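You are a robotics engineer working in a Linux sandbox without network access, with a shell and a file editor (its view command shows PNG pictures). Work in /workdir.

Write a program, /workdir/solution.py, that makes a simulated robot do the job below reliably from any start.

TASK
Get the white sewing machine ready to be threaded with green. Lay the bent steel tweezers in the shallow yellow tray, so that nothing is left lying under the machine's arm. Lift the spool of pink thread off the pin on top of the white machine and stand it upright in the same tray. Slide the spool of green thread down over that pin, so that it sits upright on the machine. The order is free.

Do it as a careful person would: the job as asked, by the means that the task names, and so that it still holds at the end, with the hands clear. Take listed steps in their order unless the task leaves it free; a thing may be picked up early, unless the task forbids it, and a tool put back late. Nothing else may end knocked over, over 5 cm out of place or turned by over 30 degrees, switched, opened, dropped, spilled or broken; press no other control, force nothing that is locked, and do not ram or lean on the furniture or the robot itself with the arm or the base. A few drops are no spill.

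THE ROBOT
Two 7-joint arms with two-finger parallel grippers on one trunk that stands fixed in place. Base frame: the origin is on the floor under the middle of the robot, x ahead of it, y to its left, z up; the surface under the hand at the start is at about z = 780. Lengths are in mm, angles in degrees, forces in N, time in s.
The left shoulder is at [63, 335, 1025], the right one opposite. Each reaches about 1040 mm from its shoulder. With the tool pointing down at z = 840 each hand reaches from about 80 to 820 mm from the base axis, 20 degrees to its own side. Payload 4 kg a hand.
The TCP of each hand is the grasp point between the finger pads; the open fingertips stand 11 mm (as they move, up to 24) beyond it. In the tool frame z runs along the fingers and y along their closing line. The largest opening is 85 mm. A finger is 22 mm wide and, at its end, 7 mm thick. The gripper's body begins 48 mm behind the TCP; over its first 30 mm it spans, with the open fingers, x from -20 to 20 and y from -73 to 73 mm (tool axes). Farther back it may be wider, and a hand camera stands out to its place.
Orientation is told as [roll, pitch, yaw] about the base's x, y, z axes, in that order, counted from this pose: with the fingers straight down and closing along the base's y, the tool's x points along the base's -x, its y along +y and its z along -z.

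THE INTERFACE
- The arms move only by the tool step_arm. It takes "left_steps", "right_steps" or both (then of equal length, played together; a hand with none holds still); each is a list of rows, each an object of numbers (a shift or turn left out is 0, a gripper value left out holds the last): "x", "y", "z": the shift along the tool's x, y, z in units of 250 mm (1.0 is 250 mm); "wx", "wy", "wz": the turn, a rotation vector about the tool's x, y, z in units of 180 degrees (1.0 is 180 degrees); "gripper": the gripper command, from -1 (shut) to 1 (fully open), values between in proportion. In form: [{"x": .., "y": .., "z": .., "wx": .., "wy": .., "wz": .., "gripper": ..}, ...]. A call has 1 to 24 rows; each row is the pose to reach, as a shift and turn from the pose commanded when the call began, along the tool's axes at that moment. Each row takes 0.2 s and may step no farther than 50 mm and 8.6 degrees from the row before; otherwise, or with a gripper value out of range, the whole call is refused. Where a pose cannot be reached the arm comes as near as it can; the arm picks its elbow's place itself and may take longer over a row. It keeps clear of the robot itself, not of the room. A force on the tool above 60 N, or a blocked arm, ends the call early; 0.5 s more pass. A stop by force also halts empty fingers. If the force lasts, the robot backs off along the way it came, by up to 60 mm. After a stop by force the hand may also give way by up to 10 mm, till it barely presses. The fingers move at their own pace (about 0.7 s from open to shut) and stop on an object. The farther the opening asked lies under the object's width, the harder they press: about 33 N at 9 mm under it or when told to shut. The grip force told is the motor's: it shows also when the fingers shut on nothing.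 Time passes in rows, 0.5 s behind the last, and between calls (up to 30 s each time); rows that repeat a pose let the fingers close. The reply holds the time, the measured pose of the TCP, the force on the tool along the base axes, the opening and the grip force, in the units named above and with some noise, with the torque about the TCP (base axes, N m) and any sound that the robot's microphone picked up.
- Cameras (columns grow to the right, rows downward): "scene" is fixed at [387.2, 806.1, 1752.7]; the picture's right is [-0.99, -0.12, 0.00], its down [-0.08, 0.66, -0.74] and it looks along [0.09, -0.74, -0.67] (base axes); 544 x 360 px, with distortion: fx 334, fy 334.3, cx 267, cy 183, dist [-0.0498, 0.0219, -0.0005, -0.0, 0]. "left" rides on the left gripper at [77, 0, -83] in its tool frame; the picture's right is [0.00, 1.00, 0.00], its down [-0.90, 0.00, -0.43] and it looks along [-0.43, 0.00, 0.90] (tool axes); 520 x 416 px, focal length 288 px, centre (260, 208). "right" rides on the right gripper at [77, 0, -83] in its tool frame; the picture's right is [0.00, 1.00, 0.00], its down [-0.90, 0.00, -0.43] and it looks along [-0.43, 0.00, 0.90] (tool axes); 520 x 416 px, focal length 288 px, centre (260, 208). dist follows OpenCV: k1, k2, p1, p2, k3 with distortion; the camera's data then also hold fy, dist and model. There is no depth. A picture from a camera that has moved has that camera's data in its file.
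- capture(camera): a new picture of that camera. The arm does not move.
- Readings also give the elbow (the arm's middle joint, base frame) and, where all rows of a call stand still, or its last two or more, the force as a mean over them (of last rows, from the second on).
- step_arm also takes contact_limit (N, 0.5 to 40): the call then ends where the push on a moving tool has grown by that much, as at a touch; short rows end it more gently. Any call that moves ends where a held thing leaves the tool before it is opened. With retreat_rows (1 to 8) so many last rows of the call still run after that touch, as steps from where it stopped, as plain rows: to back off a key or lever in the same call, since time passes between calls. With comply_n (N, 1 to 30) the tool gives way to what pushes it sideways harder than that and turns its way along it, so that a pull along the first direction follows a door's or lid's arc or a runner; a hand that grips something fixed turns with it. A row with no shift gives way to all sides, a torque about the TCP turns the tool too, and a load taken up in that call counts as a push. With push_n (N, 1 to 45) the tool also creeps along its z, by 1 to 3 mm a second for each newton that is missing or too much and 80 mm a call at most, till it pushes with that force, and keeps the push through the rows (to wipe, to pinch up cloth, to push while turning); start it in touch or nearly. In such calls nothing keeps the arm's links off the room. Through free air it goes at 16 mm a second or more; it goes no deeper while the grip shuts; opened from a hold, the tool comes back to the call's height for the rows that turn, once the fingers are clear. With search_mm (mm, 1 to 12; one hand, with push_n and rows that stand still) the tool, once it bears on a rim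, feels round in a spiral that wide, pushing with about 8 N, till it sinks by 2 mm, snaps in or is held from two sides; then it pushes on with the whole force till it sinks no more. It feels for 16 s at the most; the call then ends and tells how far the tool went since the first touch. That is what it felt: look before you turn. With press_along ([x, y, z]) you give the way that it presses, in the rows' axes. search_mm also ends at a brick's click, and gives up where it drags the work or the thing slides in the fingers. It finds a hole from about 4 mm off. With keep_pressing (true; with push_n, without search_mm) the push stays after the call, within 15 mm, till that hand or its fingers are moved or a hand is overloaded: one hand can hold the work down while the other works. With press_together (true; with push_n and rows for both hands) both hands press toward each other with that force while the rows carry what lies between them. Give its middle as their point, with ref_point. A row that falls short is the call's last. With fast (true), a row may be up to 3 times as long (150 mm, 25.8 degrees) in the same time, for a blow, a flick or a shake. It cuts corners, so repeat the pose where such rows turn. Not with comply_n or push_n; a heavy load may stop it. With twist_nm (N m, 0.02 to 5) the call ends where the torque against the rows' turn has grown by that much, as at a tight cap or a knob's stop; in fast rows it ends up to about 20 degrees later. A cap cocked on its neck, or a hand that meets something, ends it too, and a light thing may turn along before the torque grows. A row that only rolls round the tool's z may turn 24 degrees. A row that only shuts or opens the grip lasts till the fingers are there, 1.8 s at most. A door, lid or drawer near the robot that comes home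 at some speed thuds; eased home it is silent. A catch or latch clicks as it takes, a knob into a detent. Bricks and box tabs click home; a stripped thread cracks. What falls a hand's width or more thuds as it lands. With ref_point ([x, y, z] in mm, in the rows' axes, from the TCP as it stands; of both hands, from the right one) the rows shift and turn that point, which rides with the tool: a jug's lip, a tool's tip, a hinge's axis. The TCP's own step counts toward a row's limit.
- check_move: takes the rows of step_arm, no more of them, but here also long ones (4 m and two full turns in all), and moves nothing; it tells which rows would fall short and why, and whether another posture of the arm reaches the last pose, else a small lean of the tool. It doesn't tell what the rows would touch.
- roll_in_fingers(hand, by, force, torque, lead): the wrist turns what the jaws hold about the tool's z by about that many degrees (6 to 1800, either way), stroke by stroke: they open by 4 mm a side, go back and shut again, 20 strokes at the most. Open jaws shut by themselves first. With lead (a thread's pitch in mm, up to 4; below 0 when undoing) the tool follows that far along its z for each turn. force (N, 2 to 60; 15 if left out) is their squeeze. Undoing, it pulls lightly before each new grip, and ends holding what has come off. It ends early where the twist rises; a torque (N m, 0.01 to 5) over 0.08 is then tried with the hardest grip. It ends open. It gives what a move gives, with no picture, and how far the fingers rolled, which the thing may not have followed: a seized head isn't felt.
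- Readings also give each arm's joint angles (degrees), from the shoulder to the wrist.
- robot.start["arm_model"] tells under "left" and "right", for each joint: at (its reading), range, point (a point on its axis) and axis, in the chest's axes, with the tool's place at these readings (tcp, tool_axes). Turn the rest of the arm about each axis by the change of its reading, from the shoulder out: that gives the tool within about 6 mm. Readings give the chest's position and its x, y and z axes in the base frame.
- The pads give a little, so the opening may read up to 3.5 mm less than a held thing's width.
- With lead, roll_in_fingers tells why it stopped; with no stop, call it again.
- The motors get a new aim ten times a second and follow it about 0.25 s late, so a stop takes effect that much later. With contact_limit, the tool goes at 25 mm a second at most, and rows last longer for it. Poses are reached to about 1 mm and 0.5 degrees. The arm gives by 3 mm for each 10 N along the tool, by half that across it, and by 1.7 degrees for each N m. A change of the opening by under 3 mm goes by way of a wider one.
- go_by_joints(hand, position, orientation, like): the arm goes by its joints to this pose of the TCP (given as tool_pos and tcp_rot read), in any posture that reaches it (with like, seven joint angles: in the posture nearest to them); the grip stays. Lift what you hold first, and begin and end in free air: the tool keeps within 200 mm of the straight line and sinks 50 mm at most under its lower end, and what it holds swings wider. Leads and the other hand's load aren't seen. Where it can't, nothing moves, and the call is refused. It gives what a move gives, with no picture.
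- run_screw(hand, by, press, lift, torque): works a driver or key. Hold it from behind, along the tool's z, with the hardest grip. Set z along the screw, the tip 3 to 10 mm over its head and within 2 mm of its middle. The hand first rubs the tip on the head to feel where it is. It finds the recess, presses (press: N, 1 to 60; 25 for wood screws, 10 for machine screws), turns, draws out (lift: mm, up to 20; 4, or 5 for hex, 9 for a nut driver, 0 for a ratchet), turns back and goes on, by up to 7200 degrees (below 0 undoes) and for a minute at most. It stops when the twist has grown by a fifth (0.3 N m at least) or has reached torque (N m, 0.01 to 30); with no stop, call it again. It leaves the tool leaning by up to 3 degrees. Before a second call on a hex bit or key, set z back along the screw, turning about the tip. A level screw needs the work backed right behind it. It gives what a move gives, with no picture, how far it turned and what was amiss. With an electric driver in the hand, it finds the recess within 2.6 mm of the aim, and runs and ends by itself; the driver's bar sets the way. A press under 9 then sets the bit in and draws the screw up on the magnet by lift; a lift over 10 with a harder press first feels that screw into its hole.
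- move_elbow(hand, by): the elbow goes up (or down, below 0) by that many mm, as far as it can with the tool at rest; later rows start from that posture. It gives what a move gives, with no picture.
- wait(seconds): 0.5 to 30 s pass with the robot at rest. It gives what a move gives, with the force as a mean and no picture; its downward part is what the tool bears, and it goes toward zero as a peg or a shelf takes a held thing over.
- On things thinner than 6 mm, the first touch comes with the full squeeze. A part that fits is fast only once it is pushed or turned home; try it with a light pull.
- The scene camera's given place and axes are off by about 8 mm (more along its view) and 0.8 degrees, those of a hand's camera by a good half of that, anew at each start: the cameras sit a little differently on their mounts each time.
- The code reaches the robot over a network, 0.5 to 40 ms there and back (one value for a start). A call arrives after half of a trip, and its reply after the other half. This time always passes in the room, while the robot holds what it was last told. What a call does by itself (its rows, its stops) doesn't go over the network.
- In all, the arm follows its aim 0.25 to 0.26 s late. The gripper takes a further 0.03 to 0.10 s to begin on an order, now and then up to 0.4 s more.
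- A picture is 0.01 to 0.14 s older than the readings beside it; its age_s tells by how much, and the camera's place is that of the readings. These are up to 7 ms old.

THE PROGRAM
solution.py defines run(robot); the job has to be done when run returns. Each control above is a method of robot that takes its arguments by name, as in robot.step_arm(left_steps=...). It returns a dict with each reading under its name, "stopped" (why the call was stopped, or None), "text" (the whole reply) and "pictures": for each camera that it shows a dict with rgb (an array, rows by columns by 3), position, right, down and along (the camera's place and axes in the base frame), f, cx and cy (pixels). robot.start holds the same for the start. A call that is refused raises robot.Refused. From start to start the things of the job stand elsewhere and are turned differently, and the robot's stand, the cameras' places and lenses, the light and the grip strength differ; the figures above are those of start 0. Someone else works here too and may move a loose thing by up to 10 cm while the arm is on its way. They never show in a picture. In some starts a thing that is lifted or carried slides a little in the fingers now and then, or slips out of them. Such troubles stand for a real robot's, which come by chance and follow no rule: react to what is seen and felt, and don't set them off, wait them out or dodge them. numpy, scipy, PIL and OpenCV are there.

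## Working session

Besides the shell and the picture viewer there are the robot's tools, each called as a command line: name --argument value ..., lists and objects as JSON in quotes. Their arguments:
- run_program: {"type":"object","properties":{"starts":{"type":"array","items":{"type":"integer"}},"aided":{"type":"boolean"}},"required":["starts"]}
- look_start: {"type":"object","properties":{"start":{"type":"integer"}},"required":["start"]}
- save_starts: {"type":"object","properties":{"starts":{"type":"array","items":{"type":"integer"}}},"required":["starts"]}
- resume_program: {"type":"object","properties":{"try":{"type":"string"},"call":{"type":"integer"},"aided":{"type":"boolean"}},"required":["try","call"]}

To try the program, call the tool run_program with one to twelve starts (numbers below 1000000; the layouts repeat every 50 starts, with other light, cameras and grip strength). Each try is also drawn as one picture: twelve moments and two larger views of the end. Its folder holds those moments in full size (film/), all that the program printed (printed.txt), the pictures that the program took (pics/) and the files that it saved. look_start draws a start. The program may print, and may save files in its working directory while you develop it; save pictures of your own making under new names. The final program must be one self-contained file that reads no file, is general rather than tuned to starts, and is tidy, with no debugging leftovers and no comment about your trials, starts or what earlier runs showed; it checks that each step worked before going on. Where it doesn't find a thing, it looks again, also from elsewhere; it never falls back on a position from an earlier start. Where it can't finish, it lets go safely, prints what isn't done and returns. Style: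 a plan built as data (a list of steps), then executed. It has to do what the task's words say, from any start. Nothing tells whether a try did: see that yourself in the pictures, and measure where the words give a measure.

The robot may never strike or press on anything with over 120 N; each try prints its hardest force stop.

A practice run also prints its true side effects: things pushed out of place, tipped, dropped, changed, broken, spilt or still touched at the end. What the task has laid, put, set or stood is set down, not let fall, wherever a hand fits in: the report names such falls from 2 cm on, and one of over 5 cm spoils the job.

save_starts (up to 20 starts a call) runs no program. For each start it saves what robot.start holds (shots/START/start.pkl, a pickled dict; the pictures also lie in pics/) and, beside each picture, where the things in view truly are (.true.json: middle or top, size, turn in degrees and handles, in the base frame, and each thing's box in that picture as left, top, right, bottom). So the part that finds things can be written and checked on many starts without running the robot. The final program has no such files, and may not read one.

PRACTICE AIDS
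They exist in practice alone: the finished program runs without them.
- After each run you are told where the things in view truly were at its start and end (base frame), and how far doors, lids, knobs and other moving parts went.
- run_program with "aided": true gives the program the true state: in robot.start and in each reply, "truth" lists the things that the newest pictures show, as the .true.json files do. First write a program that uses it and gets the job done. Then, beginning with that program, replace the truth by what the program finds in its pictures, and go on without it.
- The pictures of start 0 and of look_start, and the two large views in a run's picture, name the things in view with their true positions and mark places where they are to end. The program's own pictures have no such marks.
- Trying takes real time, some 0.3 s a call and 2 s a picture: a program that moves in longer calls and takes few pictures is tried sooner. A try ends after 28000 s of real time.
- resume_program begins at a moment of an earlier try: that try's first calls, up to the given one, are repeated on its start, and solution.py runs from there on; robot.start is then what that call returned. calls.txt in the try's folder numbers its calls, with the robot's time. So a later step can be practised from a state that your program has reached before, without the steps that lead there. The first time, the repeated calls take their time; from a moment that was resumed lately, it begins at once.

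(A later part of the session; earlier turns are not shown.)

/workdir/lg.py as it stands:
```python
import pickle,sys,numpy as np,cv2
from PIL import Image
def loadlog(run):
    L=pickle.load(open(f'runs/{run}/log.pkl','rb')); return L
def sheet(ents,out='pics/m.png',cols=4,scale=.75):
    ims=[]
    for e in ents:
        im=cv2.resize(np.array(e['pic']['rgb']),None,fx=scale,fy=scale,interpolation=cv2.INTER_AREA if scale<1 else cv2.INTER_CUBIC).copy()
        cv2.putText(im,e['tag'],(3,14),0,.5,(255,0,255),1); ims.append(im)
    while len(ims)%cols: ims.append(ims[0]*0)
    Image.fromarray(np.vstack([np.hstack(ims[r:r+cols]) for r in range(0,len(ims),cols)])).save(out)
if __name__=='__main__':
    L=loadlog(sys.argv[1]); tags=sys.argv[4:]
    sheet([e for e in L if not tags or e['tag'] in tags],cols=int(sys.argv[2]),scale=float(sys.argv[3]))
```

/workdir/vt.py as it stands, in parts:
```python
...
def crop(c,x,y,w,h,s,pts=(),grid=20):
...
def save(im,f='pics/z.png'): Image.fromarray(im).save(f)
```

run_program --starts '[3,0,4,8,9,13]' --aided true

```text
start 3: the program ran to its end; ended at 180 s after 112 calls; force stops 0; side effects: none; picture: runs/019_start3/film.png
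truly, at the start (base frame, mm): bent tweezers middle [718.0, -76.0, 865.0], turned 62.0 degrees; empty parts tray top [420.0, 180.0, 782.0], turned -90.0 degrees; thread spool middle [752.0, -205.0, 1093.0], turned 96.0 degrees; thread spool middle [457.0, -79.0, 801.0], turned 158.0 degrees; front machine spool pin top [752.0, -205.0, 1071.0], turned -90.0 degrees; front machine stitch dial middle [646.0, -208.0, 1010.0], turned to 0.0 degrees (shut 0.0, open 180.0); front machine bobbin winder middle [706.0, -178.0, 1076.0], slid to 0.0 (shut 0.0, open 10.0); front machine tension dial middle [708.0, -62.0, 1073.0], turned to 80.0 degrees (shut 0.0, open 200.0); front machine stitch length dial middle [646.0, -208.0, 944.0], turned to 40.0 degrees (shut 0.0, open 120.0)
truly, at the end (base frame, mm): bent tweezers middle [420.0, 175.0, 787.0], turned 58.0 degrees; empty parts tray top [421.0, 181.0, 782.0], turned -90.0 degrees; thread spool middle [406.0, 213.0, 804.0], turned 155.0 degrees; thread spool middle [752.0, -206.0, 1093.0], turned 82.0 degrees; front machine spool pin top [752.0, -205.0, 1071.0], turned -90.0 degrees; front machine bobbin winder middle [706.0, -178.0, 1076.0], slid to 0.0 (shut 0.0, open 10.0); front machine stitch dial middle [646.0, -208.0, 1010.0], turned to 0.0 degrees (shut 0.0, open 180.0); front machine handwheel middle [716.0, -278.0, 1000.0], turned to -0.0 degrees (shut 0.0, open 360.0); thread from the spool middle [724.0, -79.0, 1067.0]; front machine tension dial middle [708.0, -62.0, 1073.0], turned to 80.0 degrees (shut 0.0, open 200.0); front machine stitch length dial middle [646.0, -208.0, 944.0], turned to 40.0 degrees (shut 0.0, open 120.0); front machine take-up lever middle [691.0, -19.0, 1047.0], slid to 0.0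 (shut 0.0, open 46.0); rear machine stitch dial middle [873.0, -199.0, 1008.0], turned to 0.0 degrees (shut 0.0, open 180.0); rear machine bobbin winder middle [910.0, -141.0, 1073.0], slid to 0.0 (shut 0.0, open 10.0); sewing machine middle [707.0, -102.0, 949.0], turned -90.0 degrees; front machine reverse lever middle [645.0, -208.0, 890.0], slid to -0.0 (shut 0.0, open 13.0)
truly, parts that move: front machine stitch dial turns from 0 (shut) to 180 (open) degrees: 0 at the start, 0 to 0 on the way, 0 at the end; front machine bobbin winder slides from 0 (shut) to 10 (open) mm: 0 at the start, 0 to 0 on the way, 0 at the end; front machine tension dial turns from 0 (shut) to 200 (open) degrees: 80 at the start, 80 to 80 on the way, 80 at the end; front machine stitch length dial turns from 0 (shut) to 120 (open) degrees: 40 at the start, 40 to 40 on the way, 40 at the end; front machine reverse lever slides from 0 (shut) to 13 (open) mm: -0 at the start, -0 to -0 on the way, -0 at the end; front machine handwheel turns from 0 (shut) to 360 (open) degrees: -0 at the start, -0 to -0 on the way, -0 at the end; tweezers leg turns from 0 (shut) to 3 (open) degrees: -0 at the start, -0 to 3.1 on the way, -0 at the end; sewing pedal turns from 0 (shut) to 10 (open) degrees: -0 at the start, -0 to -0 on the way, -0 at the end
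search from 47.0

start 0: the program ran to its end; ended at 157 s after 103 calls; force stops 0; side effects: none; picture: runs/019_start0/film.png
truly, at the start (base frame, mm): bent tweezers middle [818.0, 25.0, 865.0], turned 62.0 degrees; empty parts tray top [520.0, 280.0, 782.0], turned -90.0 degrees; thread spool middle [852.0, -105.0, 1093.0], turned 96.0 degrees; thread spool middle [352.0, 61.0, 801.0], turned 13.0 degrees; front machine spool pin top [852.0, -105.0, 1071.0], turned -90.0 degrees
truly, at the end (base frame, mm): bent tweezers middle [526.0, 277.0, 787.0], turned 122.0 degrees; empty parts tray top [521.0, 281.0, 782.0], turned -90.0 degrees; thread spool middle [530.0, 312.0, 804.0], turned 151.0 degrees; thread spool middle [852.0, -106.0, 1093.0], turned -70.0 degrees; front machine spool pin top [852.0, -105.0, 1071.0], turned -90.0 degrees; front machine bobbin winder middle [806.0, -78.0, 1076.0], slid to 0.0 (shut 0.0, open 10.0); front machine stitch dial middle [746.0, -108.0, 1010.0], turned to 0.0 degrees (shut 0.0, open 180.0); front machine handwheel middle [816.0, -177.0, 1000.0], turned to 0.0 degrees (shut 0.0, open 360.0); front machine tension dial middle [808.0, 38.0, 1073.0], turned to 80.0 degrees (shut 0.0, open 200.0); front machine stitch length dial middle [746.0, -108.0, 944.0], turned to 40.0 degrees (shut 0.0, open 120.0); front machine take-up lever middle [791.0, 81.0, 1047.0], slid to 0.0 (shut 0.0, open 46.0); rear machine stitch dial middle [973.0, -99.0, 1008.0], turned to 0.0 degrees (shut 0.0, open 180.0); rear machine bobbin winder middle [1010.0, -41.0, 1073.0], slid to 0.0 (shut 0.0, open 10.0); sewing machine middle [807.0, -2.0, 949.0], turned -90.0 degrees; front machine reverse lever middle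 [745.0, -108.0, 890.0], slid to -0.0 (shut 0.0, open 13.0); thread spool middle [1058.0, -63.0, 1093.0], turned 65.0 degrees
truly, parts that move: front machine stitch dial turns from 0 (shut) to 180 (open) degrees: 0 at the start, 0 to 0 on the way, 0 at the end; front machine stitch length dial turns from 0 (shut) to 120 (open) degrees: 40 at the start, 40 to 40 on the way, 40 at the end; front machine reverse lever slides from 0 (shut) to 13 (open) mm: -0 at the start, -0 to -0 on the way, -0 at the end; front machine bobbin winder slides from 0 (shut) to 10 (open) mm: 0 at the start, 0 to 0 on the way, 0 at the end; front machine handwheel turns from 0 (shut) to 360 (open) degrees: -0 at the start, -0 to -0 on the way, 0 at the end; sewing pedal turns from 0 (shut) to 10 (open) degrees: -0 at the start, -0 to -0 on the way, -0 at the end; front machine tension dial turns from 0 (shut) to 200 (open) degrees: 80 at the start, 80 to 80 on the way, 80 at the end; tweezers leg turns from 0 (shut) to 3 (open) degrees: -0 at the start, -0 to 3.1 on the way, -0 at the end
pinkdone TRAY {'top': [519.0, 280.0, 782.0]} {'top': [521.0, 281.0, 782.0]}

start 4: the program ran to its end; ended at 149 s after 102 calls; force stops 0; side effects: none; picture: runs/019_start4/film.png
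truly, at the start (base frame, mm): bent tweezers middle [718.0, 25.0, 865.0], turned 62.0 degrees; empty parts tray top [420.0, 280.0, 782.0], turned -90.0 degrees; thread spool middle [752.0, -105.0, 1093.0], turned 96.0 degrees; thread spool middle [416.0, 146.0, 801.0], turned -130.0 degrees; front machine spool pin top [752.0, -105.0, 1071.0], turned -90.0 degrees; front machine stitch dial middle [646.0, -108.0, 1010.0], turned to 0.0 degrees (shut 0.0, open 180.0); sewing pedal middle [571.0, -330.0, 810.0], turned to -0.0 degrees (shut 0.0, open 10.0); front machine handwheel middle [716.0, -177.0, 1000.0], turned to -0.0 degrees (shut 0.0, open 360.0); foot control middle [580.0, -330.0, 791.0], turned -90.0 degrees; front machine stitch length dial middle [646.0, -108.0, 944.0], turned to 40.0 degrees (shut 0.0, open 120.0); front machine bobbin winder middle [706.0, -78.0, 1076.0], slid to 0.0 (shut 0.0, open 10.0); iron heat dial middle [555.0, -650.0, 865.0], turned to 0.0 degrees (shut 0.0, open 270.0)
truly, at the end (base frame, mm): bent tweezers middle [418.0, 273.0, 787.0], turned 58.0 degrees; empty parts tray top [420.0, 281.0, 782.0], turned -90.0 degrees; thread spool middle [414.0, 322.0, 804.0], turned 69.0 degrees; thread spool middle [752.0, -105.0, 1093.0], turned 155.0 degrees; front machine spool pin top [752.0, -105.0, 1071.0], turned -90.0 degrees; front machine bobbin winder middle [706.0, -78.0, 1076.0], slid to 0.0 (shut 0.0, open 10.0); front machine stitch dial middle [646.0, -108.0, 1010.0], turned to 0.0 degrees (shut 0.0, open 180.0); front machine handwheel middle [716.0, -177.0, 1000.0], turned to -0.0 degrees (shut 0.0, open 360.0); front machine tension dial middle [708.0, 38.0, 1073.0], turned to 80.0 degrees (shut 0.0, open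 200.0); thread from the spool middle [728.0, 37.0, 1067.0]; front machine stitch length dial middle [646.0, -108.0, 944.0], turned to 40.0 degrees (shut 0.0, open 120.0); front machine take-up lever middle [691.0, 81.0, 1047.0], slid to 0.0 (shut 0.0, open 46.0); rear machine stitch dial middle [873.0, -99.0, 1008.0], turned to 0.0 degrees (shut 0.0, open 180.0); rear machine bobbin winder middle [910.0, -41.0, 1073.0], slid to 0.0 (shut 0.0, open 10.0); sewing machine middle [707.0, -2.0, 949.0], turned -90.0 degrees; front machine reverse lever middle [645.0, -108.0, 890.0], slid to -0.0 (shut 0.0, open 13.0)
truly, parts that move: front machine stitch dial turns from 0 (shut) to 180 (open) degrees: 0 at the start, 0 to 0 on the way, 0 at the end; sewing pedal turns from 0 (shut) to 10 (open) degrees: -0 at the start, -0 to -0 on the way, -0 at the end; front machine handwheel turns from 0 (shut) to 360 (open) degrees: -0 at the start, -0 to -0 on the way, -0 at the end; front machine stitch length dial turns from 0 (shut) to 120 (open) degrees: 40 at the start, 40 to 40 on the way, 40 at the end; front machine bobbin winder slides from 0 (shut) to 10 (open) mm: 0 at the start, 0 to 0 on the way, 0 at the end; iron heat dial turns from 0 (shut) to 270 (open) degrees: 0 at the start, 0 to 0 on the way, 0 at the end; front machine tension dial turns from 0 (shut) to 200 (open) degrees: 80 at the start, 80 to 80 on the way, 80 at the end; front machine reverse lever slides from 0 (shut) to 13 (open) mm: -0 at the start, -0 to -0 on the way, -0 at the end

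start 8: the program ran to its end; ended at 167 s after 102 calls; force stops 0; side effects: spool green is still touched; picture: runs/019_start8/film.png
truly, at the start (base frame, mm): bent tweezers middle [718.0, -76.0, 865.0], turned 62.0 degrees; empty parts tray top [420.0, 180.0, 782.0], turned -90.0 degrees; thread spool middle [752.0, -205.0, 1093.0], turned 96.0 degrees; thread spool middle [380.0, -213.0, 801.0], turned -147.0 degrees; front machine spool pin top [752.0, -205.0, 1071.0], turned -90.0 degrees; front machine stitch dial middle [646.0, -208.0, 1010.0], turned to 0.0 degrees (shut 0.0, open 180.0); front machine bobbin winder middle [706.0, -178.0, 1076.0], slid to 0.0 (shut 0.0, open 10.0); front machine tension dial middle [708.0, -62.0, 1073.0], turned to 80.0 degrees (shut 0.0, open 200.0); front machine stitch length dial middle [646.0, -208.0, 944.0], turned to 40.0 degrees (shut 0.0, open 120.0)
truly, at the end (base frame, mm): bent tweezers middle [407.0, 77.0, 791.0], turned 66.0 degrees; empty parts tray top [414.0, 185.0, 782.0], turned -90.0 degrees; thread spool middle [407.0, 213.0, 804.0], turned 147.0 degrees; thread spool middle [751.0, -205.0, 1113.0], turned 144.0 degrees; front machine spool pin top [752.0, -205.0, 1071.0], turned -90.0 degrees; front machine handwheel middle [716.0, -278.0, 1000.0], turned to -0.0 degrees (shut 0.0, open 360.0); front machine stitch dial middle [646.0, -208.0, 1010.0], turned to 0.0 degrees (shut 0.0, open 180.0); front machine tension dial middle [708.0, -62.0, 1073.0], turned to 80.0 degrees (shut 0.0, open 200.0); rear machine stitch dial middle [873.0, -199.0, 1008.0], turned to 0.0 degrees (shut 0.0, open 180.0); rear machine bobbin winder middle [910.0, -141.0, 1073.0], slid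 to 0.0 (shut 0.0, open 10.0); front machine stitch length dial middle [646.0, -208.0, 944.0], turned to 40.0 degrees (shut 0.0, open 120.0); thread spool middle [958.0, -163.0, 1093.0], turned 65.0 degrees; sewing machine middle [707.0, -102.0, 949.0], turned -90.0 degrees; rear machine stitch length dial middle [871.0, -175.0, 930.0], turned to 40.0 degrees (shut 0.0, open 120.0); rear machine tension dial middle [900.0, -25.0, 1073.0], turned to 80.0 degrees (shut 0.0, open 200.0); front machine reverse lever middle [645.0, -208.0, 890.0], slid to -0.0 (shut 0.0, open 13.0)
truly, parts that move: front machine stitch dial turns from 0 (shut) to 180 (open) degrees: 0 at the start, 0 to 0 on the way, 0 at the end; front machine bobbin winder slides from 0 (shut) to 10 (open) mm: 0 at the start, 0 to 0 on the way, 0 at the end; front machine tension dial turns from 0 (shut) to 200 (open) degrees: 80 at the start, 80 to 80 on the way, 80 at the end; front machine stitch length dial turns from 0 (shut) to 120 (open) degrees: 40 at the start, 40 to 40 on the way, 40 at the end; front machine reverse lever slides from 0 (shut) to 13 (open) mm: -0 at the start, -0 to -0 on the way, -0 at the end; front machine handwheel turns from 0 (shut) to 360 (open) degrees: -0 at the start, -0 to -0 on the way, -0 at the end; tweezers leg turns from 0 (shut) to 3 (open) degrees: -0 at the start, -0 to 3.1 on the way, -0 at the end; sewing pedal turns from 0 (shut) to 10 (open) degrees: -0 at the start, -0 to -0 on the way, -0 at the end
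twdone TRAY {'top': [420.0, 181.0, 782.0]} {'top': [414.0, 184.0, 782.0]}
search from 30.5
not seated

start 9: the program ran to its end; ended at 168 s after 104 calls; force stops 0; side effects: none; picture: runs/019_start9/film.png
truly, at the start (base frame, mm): bent tweezers middle [668.0, -26.0, 865.0], turned 62.0 degrees; empty parts tray top [370.0, 230.0, 782.0], turned -90.0 degrees; thread spool middle [702.0, -155.0, 1093.0], turned 96.0 degrees; thread spool middle [203.0, 87.0, 801.0], turned -93.0 degrees; front machine spool pin top [702.0, -155.0, 1071.0], turned -90.0 degrees; front machine bobbin winder middle [656.0, -128.0, 1076.0], slid to 0.0 (shut 0.0, open 10.0); front machine stitch dial middle [596.0, -158.0, 1010.0], turned to 0.0 degrees (shut 0.0, open 180.0); front machine tension dial middle [658.0, -12.0, 1073.0], turned to 80.0 degrees (shut 0.0, open 200.0); front machine stitch length dial middle [596.0, -158.0, 944.0], turned to 40.0 degrees (shut 0.0, open 120.0); front machine handwheel middle [666.0, -228.0, 1000.0], turned to -0.0 degrees (shut 0.0, open 360.0); front machine reverse lever middle [595.0, -158.0, 890.0], slid to -0.0 (shut 0.0, open 13.0)
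truly, at the end (base frame, mm): bent tweezers middle [375.0, 226.0, 787.0], turned 122.0 degrees; empty parts tray top [371.0, 231.0, 782.0], turned -90.0 degrees; thread spool middle [703.0, -155.0, 1093.0], turned 150.0 degrees; front machine spool pin top [702.0, -155.0, 1071.0], turned -90.0 degrees; front machine bobbin winder middle [656.0, -128.0, 1076.0], slid to 0.0 (shut 0.0, open 10.0); front machine stitch dial middle [596.0, -158.0, 1010.0], turned to 0.0 degrees (shut 0.0, open 180.0); front machine handwheel middle [666.0, -228.0, 1000.0], turned to -0.0 degrees (shut 0.0, open 360.0); front machine tension dial middle [658.0, -12.0, 1073.0], turned to 80.7 degrees (shut 0.0, open 200.0); thread from the spool middle [646.0, -13.0, 1019.0]; front machine stitch length dial middle [596.0, -158.0, 944.0], turned to 40.0 degrees (shut 0.0, open 120.0); front machine take-up lever middle [641.0, 31.0, 1047.0], slid to 0.0 (shut 0.0, open 46.0); rear machine stitch dial middle [823.0, -149.0, 1008.0], turned to 0.0 degrees (shut 0.0, open 180.0); rear machine bobbin winder middle [860.0, -91.0, 1073.0], slid to 0.0 (shut 0.0, open 10.0); sewing machine middle [657.0, -52.0, 949.0], turned -90.0 degrees; front machine reverse lever middle [595.0, -158.0, 890.0], slid to -0.0 (shut 0.0, open 13.0); thread spool middle [908.0, -113.0, 1093.0], turned 65.0 degrees
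truly, parts that move: front machine bobbin winder slides from 0 (shut) to 10 (open) mm: 0 at the start, 0 to 0 on the way, 0 at the end; front machine stitch dial turns from 0 (shut) to 180 (open) degrees: 0 at the start, 0 to 0 on the way, 0 at the end; front machine tension dial turns from 0 (shut) to 200 (open) degrees: 80 at the start, 80 to 80.7 on the way, 80.7 at the end; front machine stitch length dial turns from 0 (shut) to 120 (open) degrees: 40 at the start, 40 to 40 on the way, 40 at the end; front machine handwheel turns from 0 (shut) to 360 (open) degrees: -0 at the start, -0 to -0 on the way, -0 at the end; front machine reverse lever slides from 0 (shut) to 13 (open) mm: -0 at the start, -0 to -0 on the way, -0 at the end; sewing pedal turns from 0 (shut) to 10 (open) degrees: -0 at the start, -0 to -0 on the way, -0 at the end; tweezers leg turns from 0 (shut) to 3 (open) degrees: -0 at the start, -0 to 3.1 on the way, -0 at the end
search from 49.200000000000045

start 13: the program ran to its end; ended at 150 s after 102 calls; force stops 0; side effects: none; picture: runs/019_start13/film.png
truly, at the start (base frame, mm): bent tweezers middle [968.0, -25.0, 865.0], turned 62.0 degrees; empty parts tray top [670.0, 230.0, 782.0], turned -90.0 degrees; thread spool middle [1002.0, -155.0, 1093.0], turned 96.0 degrees; thread spool middle [655.0, -27.0, 801.0], turned -92.0 degrees; front machine spool pin top [1002.0, -155.0, 1071.0], turned -90.0 degrees
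truly, at the end (base frame, mm): bent tweezers middle [689.0, 221.0, 783.0], turned 59.0 degrees; empty parts tray top [675.0, 228.0, 782.0], turned -91.0 degrees; thread spool middle [653.0, 261.0, 804.0], turned 118.0 degrees; thread spool middle [1003.0, -155.0, 1093.0], turned -123.0 degrees; front machine spool pin top [1002.0, -155.0, 1071.0], turned -90.0 degrees; front machine bobbin winder middle [956.0, -128.0, 1076.0], slid to 0.0 (shut 0.0, open 10.0); front machine stitch dial middle [896.0, -158.0, 1010.0], turned to 0.0 degrees (shut 0.0, open 180.0); front machine handwheel middle [966.0, -227.0, 1000.0], turned to -0.0 degrees (shut 0.0, open 360.0); front machine tension dial middle [958.0, -12.0, 1073.0], turned to 80.0 degrees (shut 0.0, open 200.0); front machine stitch length dial middle [896.0, -158.0, 944.0], turned to 40.0 degrees (shut 0.0, open 120.0); front machine take-up lever middle [941.0, 31.0, 1047.0], slid to 0.0 (shut 0.0, open 46.0); rear machine stitch dial middle [1123.0, -149.0, 1008.0], turned to 0.0 degrees (shut 0.0, open 180.0); sewing machine middle [957.0, -52.0, 949.0], turned -90.0 degrees; rear machine bobbin winder middle [1160.0, -91.0, 1073.0], slid to 0.0 (shut 0.0, open 10.0); front machine reverse lever middle [895.0, -158.0, 890.0], slid to -0.0 (shut 0.0, open 13.0); thread spool middle [1208.0, -113.0, 1093.0], turned 65.0 degrees
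truly, parts that move: front machine stitch dial turns from 0 (shut) to 180 (open) degrees: 0 at the start, 0 to 0 on the way, 0 at the end; front machine stitch length dial turns from 0 (shut) to 120 (open) degrees: 40 at the start, 40 to 40 on the way, 40 at the end; front machine bobbin winder slides from 0 (shut) to 10 (open) mm: 0 at the start, 0 to 0 on the way, 0 at the end; front machine handwheel turns from 0 (shut) to 360 (open) degrees: -0 at the start, -0 to -0 on the way, -0 at the end; front machine reverse lever slides from 0 (shut) to 13 (open) mm: -0 at the start, -0 to -0 on the way, -0 at the end; sewing pedal turns from 0 (shut) to 10 (open) degrees: -0 at the start, -0 to -0 on the way, -0 at the end; front machine tension dial turns from 0 (shut) to 200 (open) degrees: 80 at the start, 80 to 80 on the way, 80 at the end; front machine power switch turns from 0 (shut) to 24 (open) degrees: -0 at the start, -0 to -0 on the way, -0 at the end
abovetray stopped in row 1 (right hand): the held thing left the tool; the commanded pose is now the measured one
twdone TRAY {'top': [670.0, 230.0, 782.0]} {'top': [675.0, 227.0, 782.0]}
search from 47.855613229064375
```

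```bash
cd /workdir && cat > tl.py <<'E'
from lg import *
np.set_printoptions(precision=1,suppress=True)
def show(run,tags=None):
  for e in loadlog(run):
    if tags and e['tag'] not in tags: continue
    p,R=e['pose']; out=[]
    for o in e['truth']:
        if o['name'] in('bent tweezers','thread spool'):
            c=np.array(o['centre']); l=R.T@(c-p)
            if np.linalg.norm(l)<90: out.append((o['name'][:8],c.tolist(),np.round(l,1).tolist(),{k:v for k,v in o.items() if k not in('name','centre','size','box','handles')}))
    print(e['tag'],p,round(e['gap'],1),out)
if __name__=='__main__': show(sys.argv[1],sys.argv[2:])
E
python3 tl.py 019_start8 twout pretray abovetray overtray atpink pinkheld pinbare pretray2 overtray2 atgreen greenheld prepin overpin down; python3 tl.py 019_start13 twout pretray abovetray overtray  atpink pinkheld pinbare pretray2 overtray2 atgreen greenheld prepin overpin down
python3 - <<'E'
from lg import *
a=loadlog('019_start8'); b=loadlog('019_start13')
sheet([e for e in a if e['tag'] in('pretw','twout','pretray','overtray','twdone','prepin','overpin','down')]+[e for e in b if e['tag'] in('twout','abovetray','overtray','twdone')],cols=4,scale=.85)
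E
```

```text
twout [539.9 -71.9 925.2] 1.5 [('bent twe', [549.0, -72.0, 903.0], [-16.3, 0.1, 17.6], {'yaw': 2.0, 'tilt': 26, 'foot_top_z': [872.0, 935.0]})]
pretray [388.7  61.8 950.6] 1.5 [('bent twe', [390.0, 63.0, 926.0], [-16.5, 0.9, 18.3], {'yaw': 76.0, 'tilt': 10, 'foot_top_z': [910.0, 942.0]})]
abovetray [415.2 171.7 873.6] 0.2 []
overtray [415.  172.8 834.5] 0.2 []
atpink [ 747.2 -206.1 1102.4] 46.5 [('thread s', [752.0, -205.0, 1093.0], [-5.7, -0.2, 9.0], {'yaw': 96.0, 'tilt': 0, 'foot_top_z': [1071.0, 1114.0]})]
pinkheld [ 747.2 -206.1 1102.4] 27.6 [('thread s', [752.0, -205.0, 1093.0], [-5.7, -0.2, 9.0], {'yaw': 96.0, 'tilt': 0, 'foot_top_z': [1071.0, 1115.0]})]
pinbare [ 679.4 -219.1 1160.7] 27.6 [('thread s', [684.0, -218.0, 1151.0], [-6.0, -0.3, 8.9], {'yaw': 96.0, 'tilt': 0, 'foot_top_z': [1130.0, 1173.0]})]
pretray2 [388.3  63.  950.9] 27.0 [('thread s', [389.0, 65.0, 941.0], [-5.6, 0.2, 8.4], {'yaw': 152.0, 'tilt': 14, 'foot_top_z': [916.0, 965.0]})]
overtray2 [406.1 209.9 839. ] 27.0 [('thread s', [407.0, 214.0, 830.0], [-5.7, -0.5, 8.1], {'yaw': 147.0, 'tilt': 0, 'foot_top_z': [808.0, 851.0]})]
atgreen [ 379.8 -217.3  812.7] 50.3 [('thread s', [380.0, -213.0, 801.0], [-8.0, 0.2, 9.6], {'yaw': -147.0, 'tilt': 0, 'foot_top_z': [780.0, 823.0]})]
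greenheld [ 379.4 -217.   902.4] 27.6 [('thread s', [379.0, -213.0, 891.0], [-7.9, -0.4, 9.2], {'yaw': -147.0, 'tilt': 0, 'foot_top_z': [870.0, 913.0]})]
prepin [ 678.1 -219.1 1161. ] 26.7 [('thread s', [681.0, -218.0, 1149.0], [-8.9, -0.6, 8.6], {'yaw': 144.0, 'tilt': 5, 'foot_top_z': [1126.0, 1172.0]})]
overpin [ 746.6 -206.1 1155.7] 26.7 [('thread s', [749.0, -205.0, 1144.0], [-8.9, -0.7, 8.1], {'yaw': 144.0, 'tilt': 5, 'foot_top_z': [1121.0, 1167.0]})]
down [ 748.7 -205.6 1125.9] 26.7 [('thread s', [751.0, -205.0, 1113.0], [-9.7, -0.2, 8.8], {'yaw': 144.0, 'tilt': 5, 'foot_top_z': [1090.0, 1137.0]})]
twout [788.7 -17.9 923.1] 1.5 [('bent twe', [793.0, -18.0, 907.0], [-12.8, 0.1, 10.7], {'yaw': 2.0, 'tilt': 0, 'foot_top_z': [902.0, 911.0]})]
pretray [560.1 120.1 926.5] 1.5 [('bent twe', [562.0, 121.0, 909.0], [-13.7, 0.7, 11.1], {'yaw': 47.0, 'tilt': 7, 'foot_top_z': [897.0, 922.0]})]
abovetray [665.2 222.1 873.5] 0.0 []
overtray [664.9 221.3 833.2] 0.0 [('bent twe', [679.0, 227.0, 783.0], [-37.2, 9.0, 35.9], {'yaw': 59.0, 'tilt': 90, 'foot_top_z': [779.0, 786.0]})]
atpink [ 996.5 -156.9 1102.2] 46.4 [('thread s', [1002.0, -155.0, 1093.0], [-6.2, -0.8, 8.9], {'yaw': 96.0, 'tilt': 0, 'foot_top_z': [1071.0, 1114.0]})]
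pinkheld [ 996.5 -156.9 1102.2] 27.5 [('thread s', [1003.0, -156.0, 1093.0], [-5.9, 0.4, 9.6], {'yaw': 96.0, 'tilt': 0, 'foot_top_z': [1071.0, 1115.0]})]
pinbare [ 927.3 -168.5 1161.4] 27.5 [('thread s', [933.0, -167.0, 1152.0], [-6.4, -0.4, 9.1], {'yaw': 96.0, 'tilt': 0, 'foot_top_z': [1131.0, 1174.0]})]
pretray2 [561.  120.5 926.8] 26.6 [('thread s', [563.0, 123.0, 917.0], [-6.6, -0.4, 7.9], {'yaw': 122.0, 'tilt': 8, 'foot_top_z': [893.0, 941.0]})]
overtray2 [654.4 258.8 838.2] 26.6 [('bent twe', [689.0, 221.0, 783.0], [-53.4, 50.7, 15.6], {'yaw': 59.0, 'tilt': 90, 'foot_top_z': [779.0, 786.0]}), ('thread s', [658.0, 263.0, 829.0], [-6.3, 0.0, 8.7], {'yaw': 127.0, 'tilt': 1, 'foot_top_z': [807.0, 851.0]})]
atgreen [650.5 -31.7 811.9] 50.5 [('thread s', [655.0, -27.0, 801.0], [-7.5, -0.7, 10.2], {'yaw': -92.0, 'tilt': 0, 'foot_top_z': [780.0, 823.0]})]
greenheld [650.6 -30.2 900.3] 27.1 [('thread s', [656.0, -26.0, 890.0], [-6.8, 0.3, 10.3], {'yaw': -92.0, 'tilt': 0, 'foot_top_z': [868.0, 912.0]})]
prepin [ 928.1 -168.9 1160.1] 26.7 [('thread s', [934.0, -168.0, 1149.0], [-7.9, 0.2, 9.8], {'yaw': -122.0, 'tilt': 2, 'foot_top_z': [1127.0, 1172.0]})]
overpin [ 995.6 -155.6 1154.2] 26.7 [('thread s', [1002.0, -154.0, 1143.0], [-7.7, -0.4, 10.4], {'yaw': -122.0, 'tilt': 2, 'foot_top_z': [1121.0, 1166.0]})]
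down [ 995.6 -156.1 1104.1] 26.7 [('thread s', [1002.0, -155.0, 1093.0], [-7.7, 0.1, 10.3], {'yaw': -122.0, 'tilt': 2, 'foot_top_z': [1071.0, 1116.0]})]
```

View /workdir/pics/m.png

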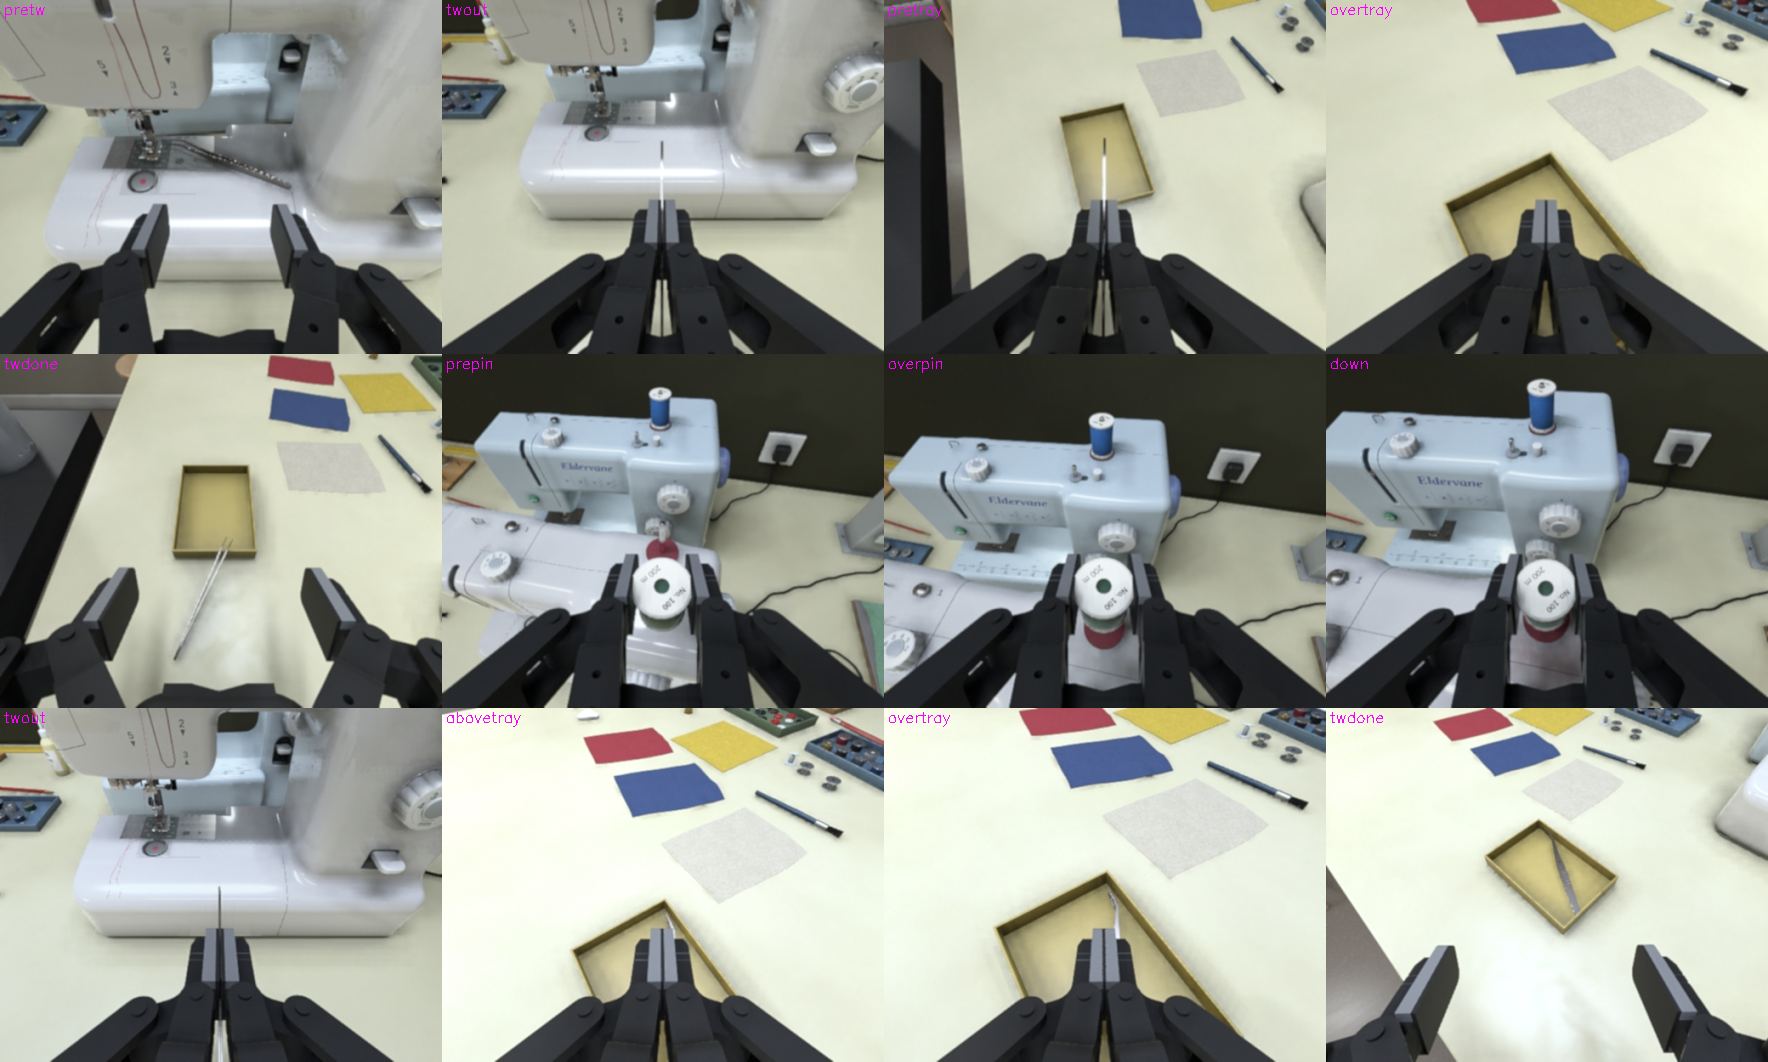

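```bash
cd /workdir
python3 - <<'E'
from lg import *
runs=['019_start%d'%n for n in(3,0,4,8,9,13)]
ents=[]
for t in('v0','table','v1'):
    ents+=[e for r in runs[:4] for e in loadlog(r) if e['tag']==t]
sheet(ents,cols=4,scale=.9)
E
```

```text
(no output)
```

View /workdir/pics/m.png

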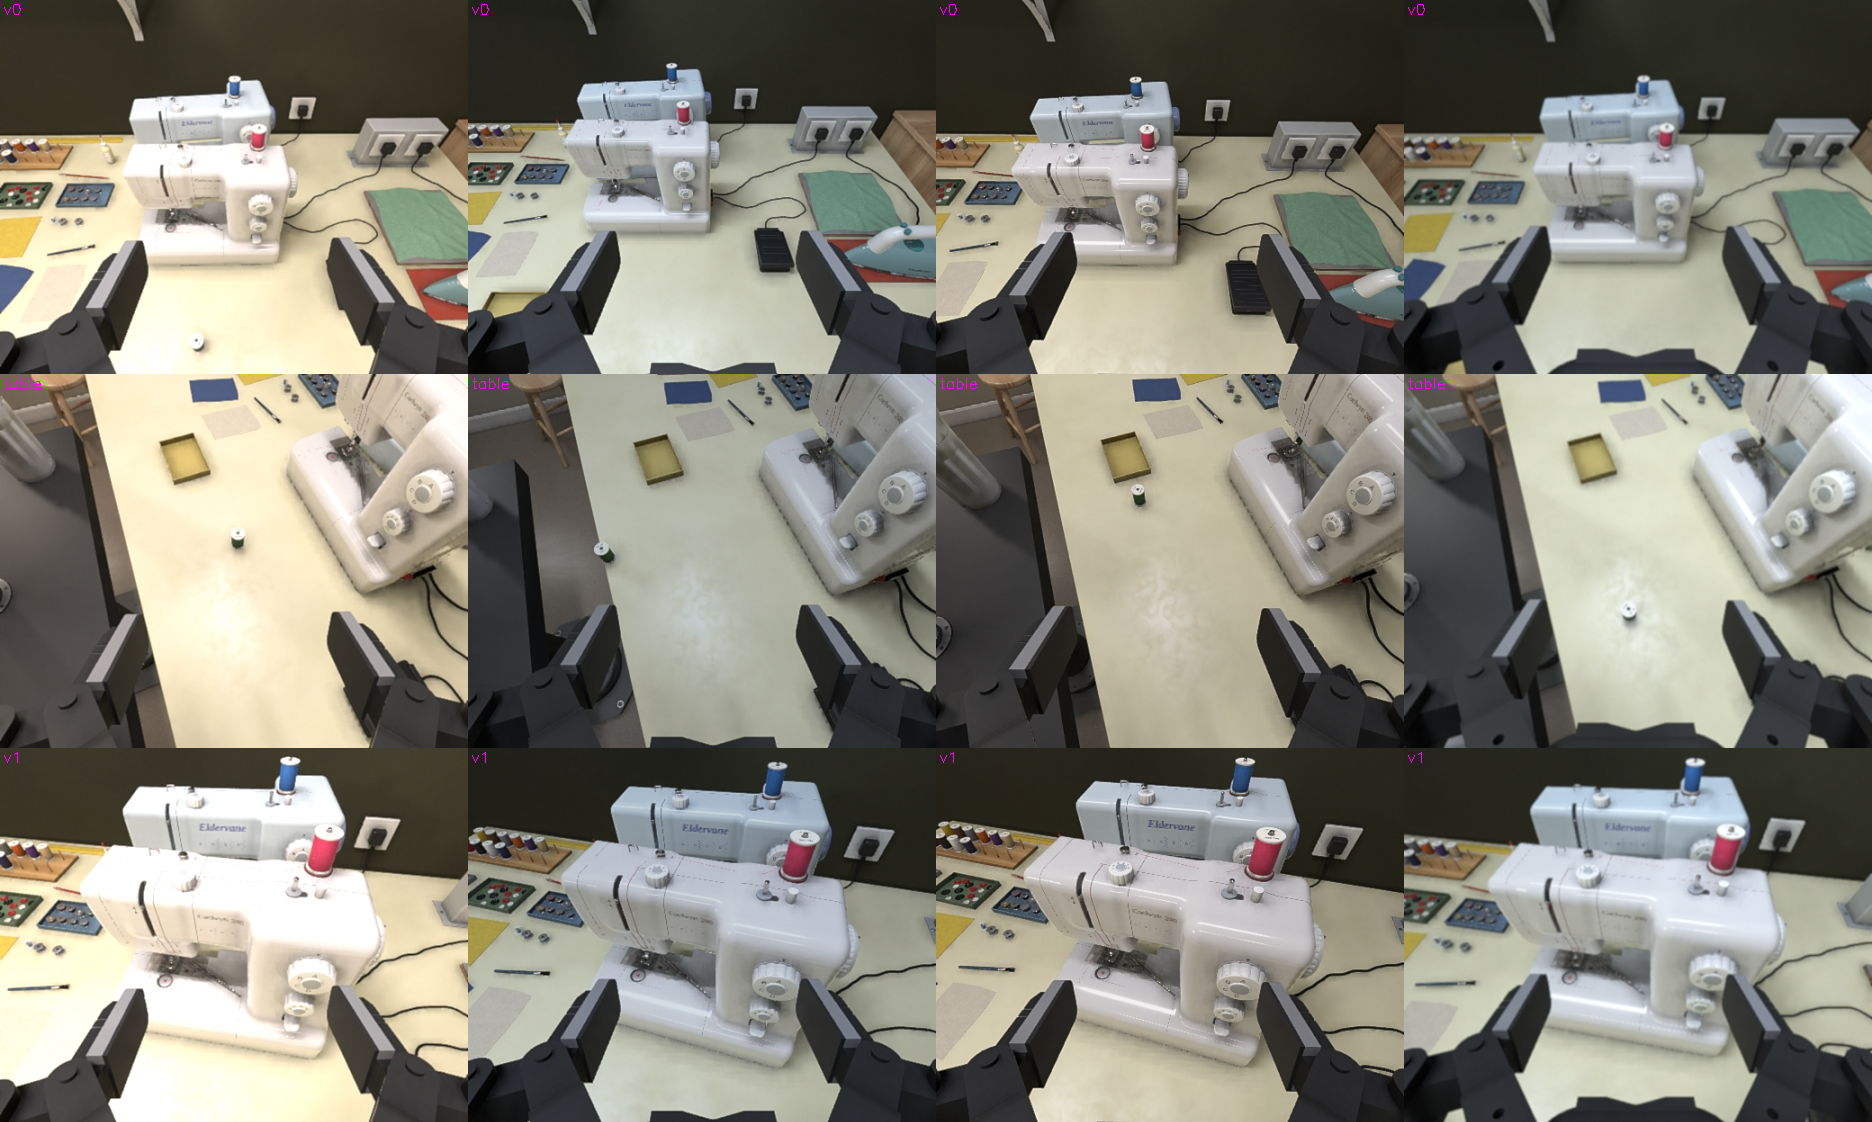

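```bash
cd /workdir && python3 - <<'E'
from lg import *
from vt import *
L={e['tag']:e for e in loadlog('019_start4')}; M={e['tag']:e for e in loadlog('012_start3')}
def c(e): return {k:(np.array(v) if isinstance(v,list) else v) for k,v in e['pic'].items()}
a=crop(c(L['twdone']),0,236,520,180,3,grid=20)
b=np.hstack([crop(c(L['greenheld']),200,235,130,130,4),crop(c(L['atpink']),195,225,130,130,4),crop(c(M['pinkdone']),195,80,65,65,8)])
d=np.hstack([crop(c(L['prepink']),228,160,65,65,8),crop(c(L['pregreen']),215,235,87,87,6)[:520,:520],crop(c(L['prepin']),195,195,130,130,4)])
save(np.vstack([a,b,d]))
E
```

```text
(no output)
```

View /workdir/pics/z.png

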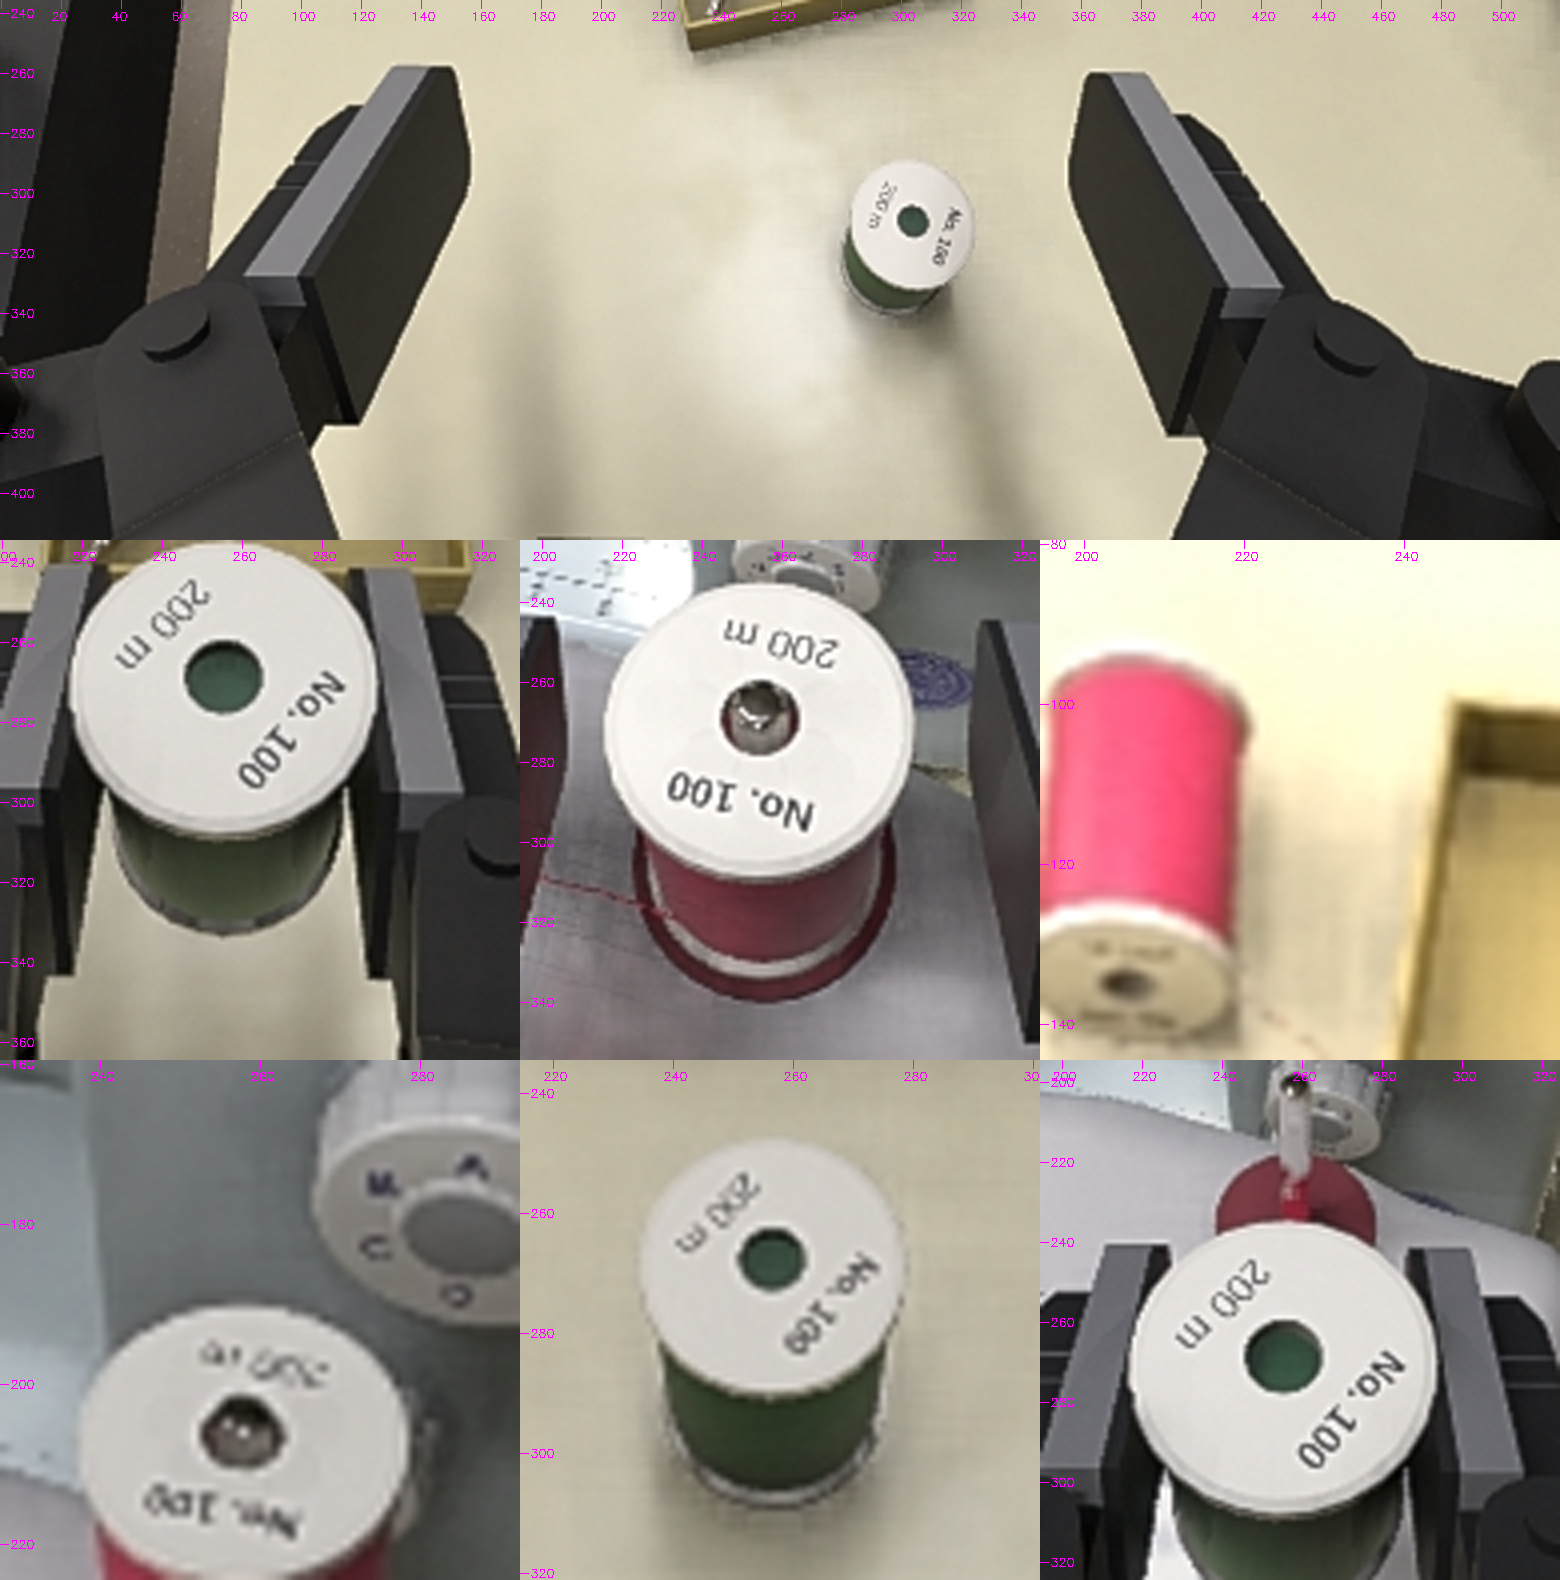

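```bash
cd /workdir && python3 - <<'E'
from lg import *
np.set_printoptions(precision=3,suppress=True)
for r in ['019_start%d'%n for n in(3,0,4,8,9,13)]:
    A=[];P=[]
    for e in loadlog(r):
        p,R=e['pose']; c=e['pic']
        P.append(R.T@(np.array(c['position'])-p)); A.append(R.T@np.array([c['right'],c['down'],c['along']]).T)
    print(np.mean(P,0),np.std(P,0),np.mean(A,0).T.ravel(),c['f'],c['cx'],c['cy'],c['rgb'].dtype,[k for k in c if k!='rgb'])
print([ (o['name'],o.get('centre'),o.get('size')) for e in loadlog('019_start3') for o in e['truth'] if 'thread from' in o['name']][:12])
E
```

```text
[ 77.215   0.409 -82.875] [0.196 0.309 0.292] [-0.     1.    -0.    -0.903 -0.    -0.43  -0.43   0.     0.903] 287.5 260.0 208.0 uint8 ['position', 'right', 'down', 'along', 'f', 'cx', 'cy', 'age_s']
[ 77.209   0.225 -82.7  ] [0.188 0.336 0.252] [ 0.     1.    -0.001 -0.903 -0.    -0.429 -0.429  0.001  0.903] 287.5 260.0 208.0 uint8 ['position', 'right', 'down', 'along', 'f', 'cx', 'cy', 'age_s']
[ 77.264  -0.186 -82.753] [0.127 0.311 0.13 ] [ 0.     1.    -0.001 -0.903 -0.    -0.43  -0.43   0.001  0.903] 287.5 260.0 208.0 uint8 ['position', 'right', 'down', 'along', 'f', 'cx', 'cy', 'age_s']
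[ 77.323  -0.064 -82.724] [0.144 0.322 0.174] [ 0.     1.     0.    -0.902  0.    -0.431 -0.431 -0.     0.902] 287.5 260.0 208.0 uint8 ['position', 'right', 'down', 'along', 'f', 'cx', 'cy', 'age_s']
[ 76.847  -0.339 -83.455] [0.244 0.39  0.345] [ 0.001  1.    -0.001 -0.903  0.    -0.43  -0.43   0.001  0.903] 287.5 260.0 208.0 uint8 ['position', 'right', 'down', 'along', 'f', 'cx', 'cy', 'age_s']
[ 76.838   0.073 -83.589] [0.109 0.209 0.196] [ 0.001  1.     0.001 -0.902  0.001 -0.431 -0.431 -0.     0.902] 287.5 260.0 208.0 uint8 ['position', 'right', 'down', 'along', 'f', 'cx', 'cy', 'age_s']
[('thread from the spool', [745.0, -112.0, 1071.0], None), ('thread from the spool', [745.0, -112.0, 1071.0], None), ('thread from the spool', [745.0, -112.0, 1071.0], None), ('thread from the spool', [739.0, -117.0, 1071.0], None), ('thread from the spool', [696.0, -124.0, 1112.0], None), ('thread from the spool', [724.0, -79.0, 1067.0], None), ('thread from the spool', [724.0, -79.0, 1067.0], None), ('thread from the spool', [724.0, -79.0, 1067.0], None), ('thread from the spool', [724.0, -79.0, 1067.0], None)]
```

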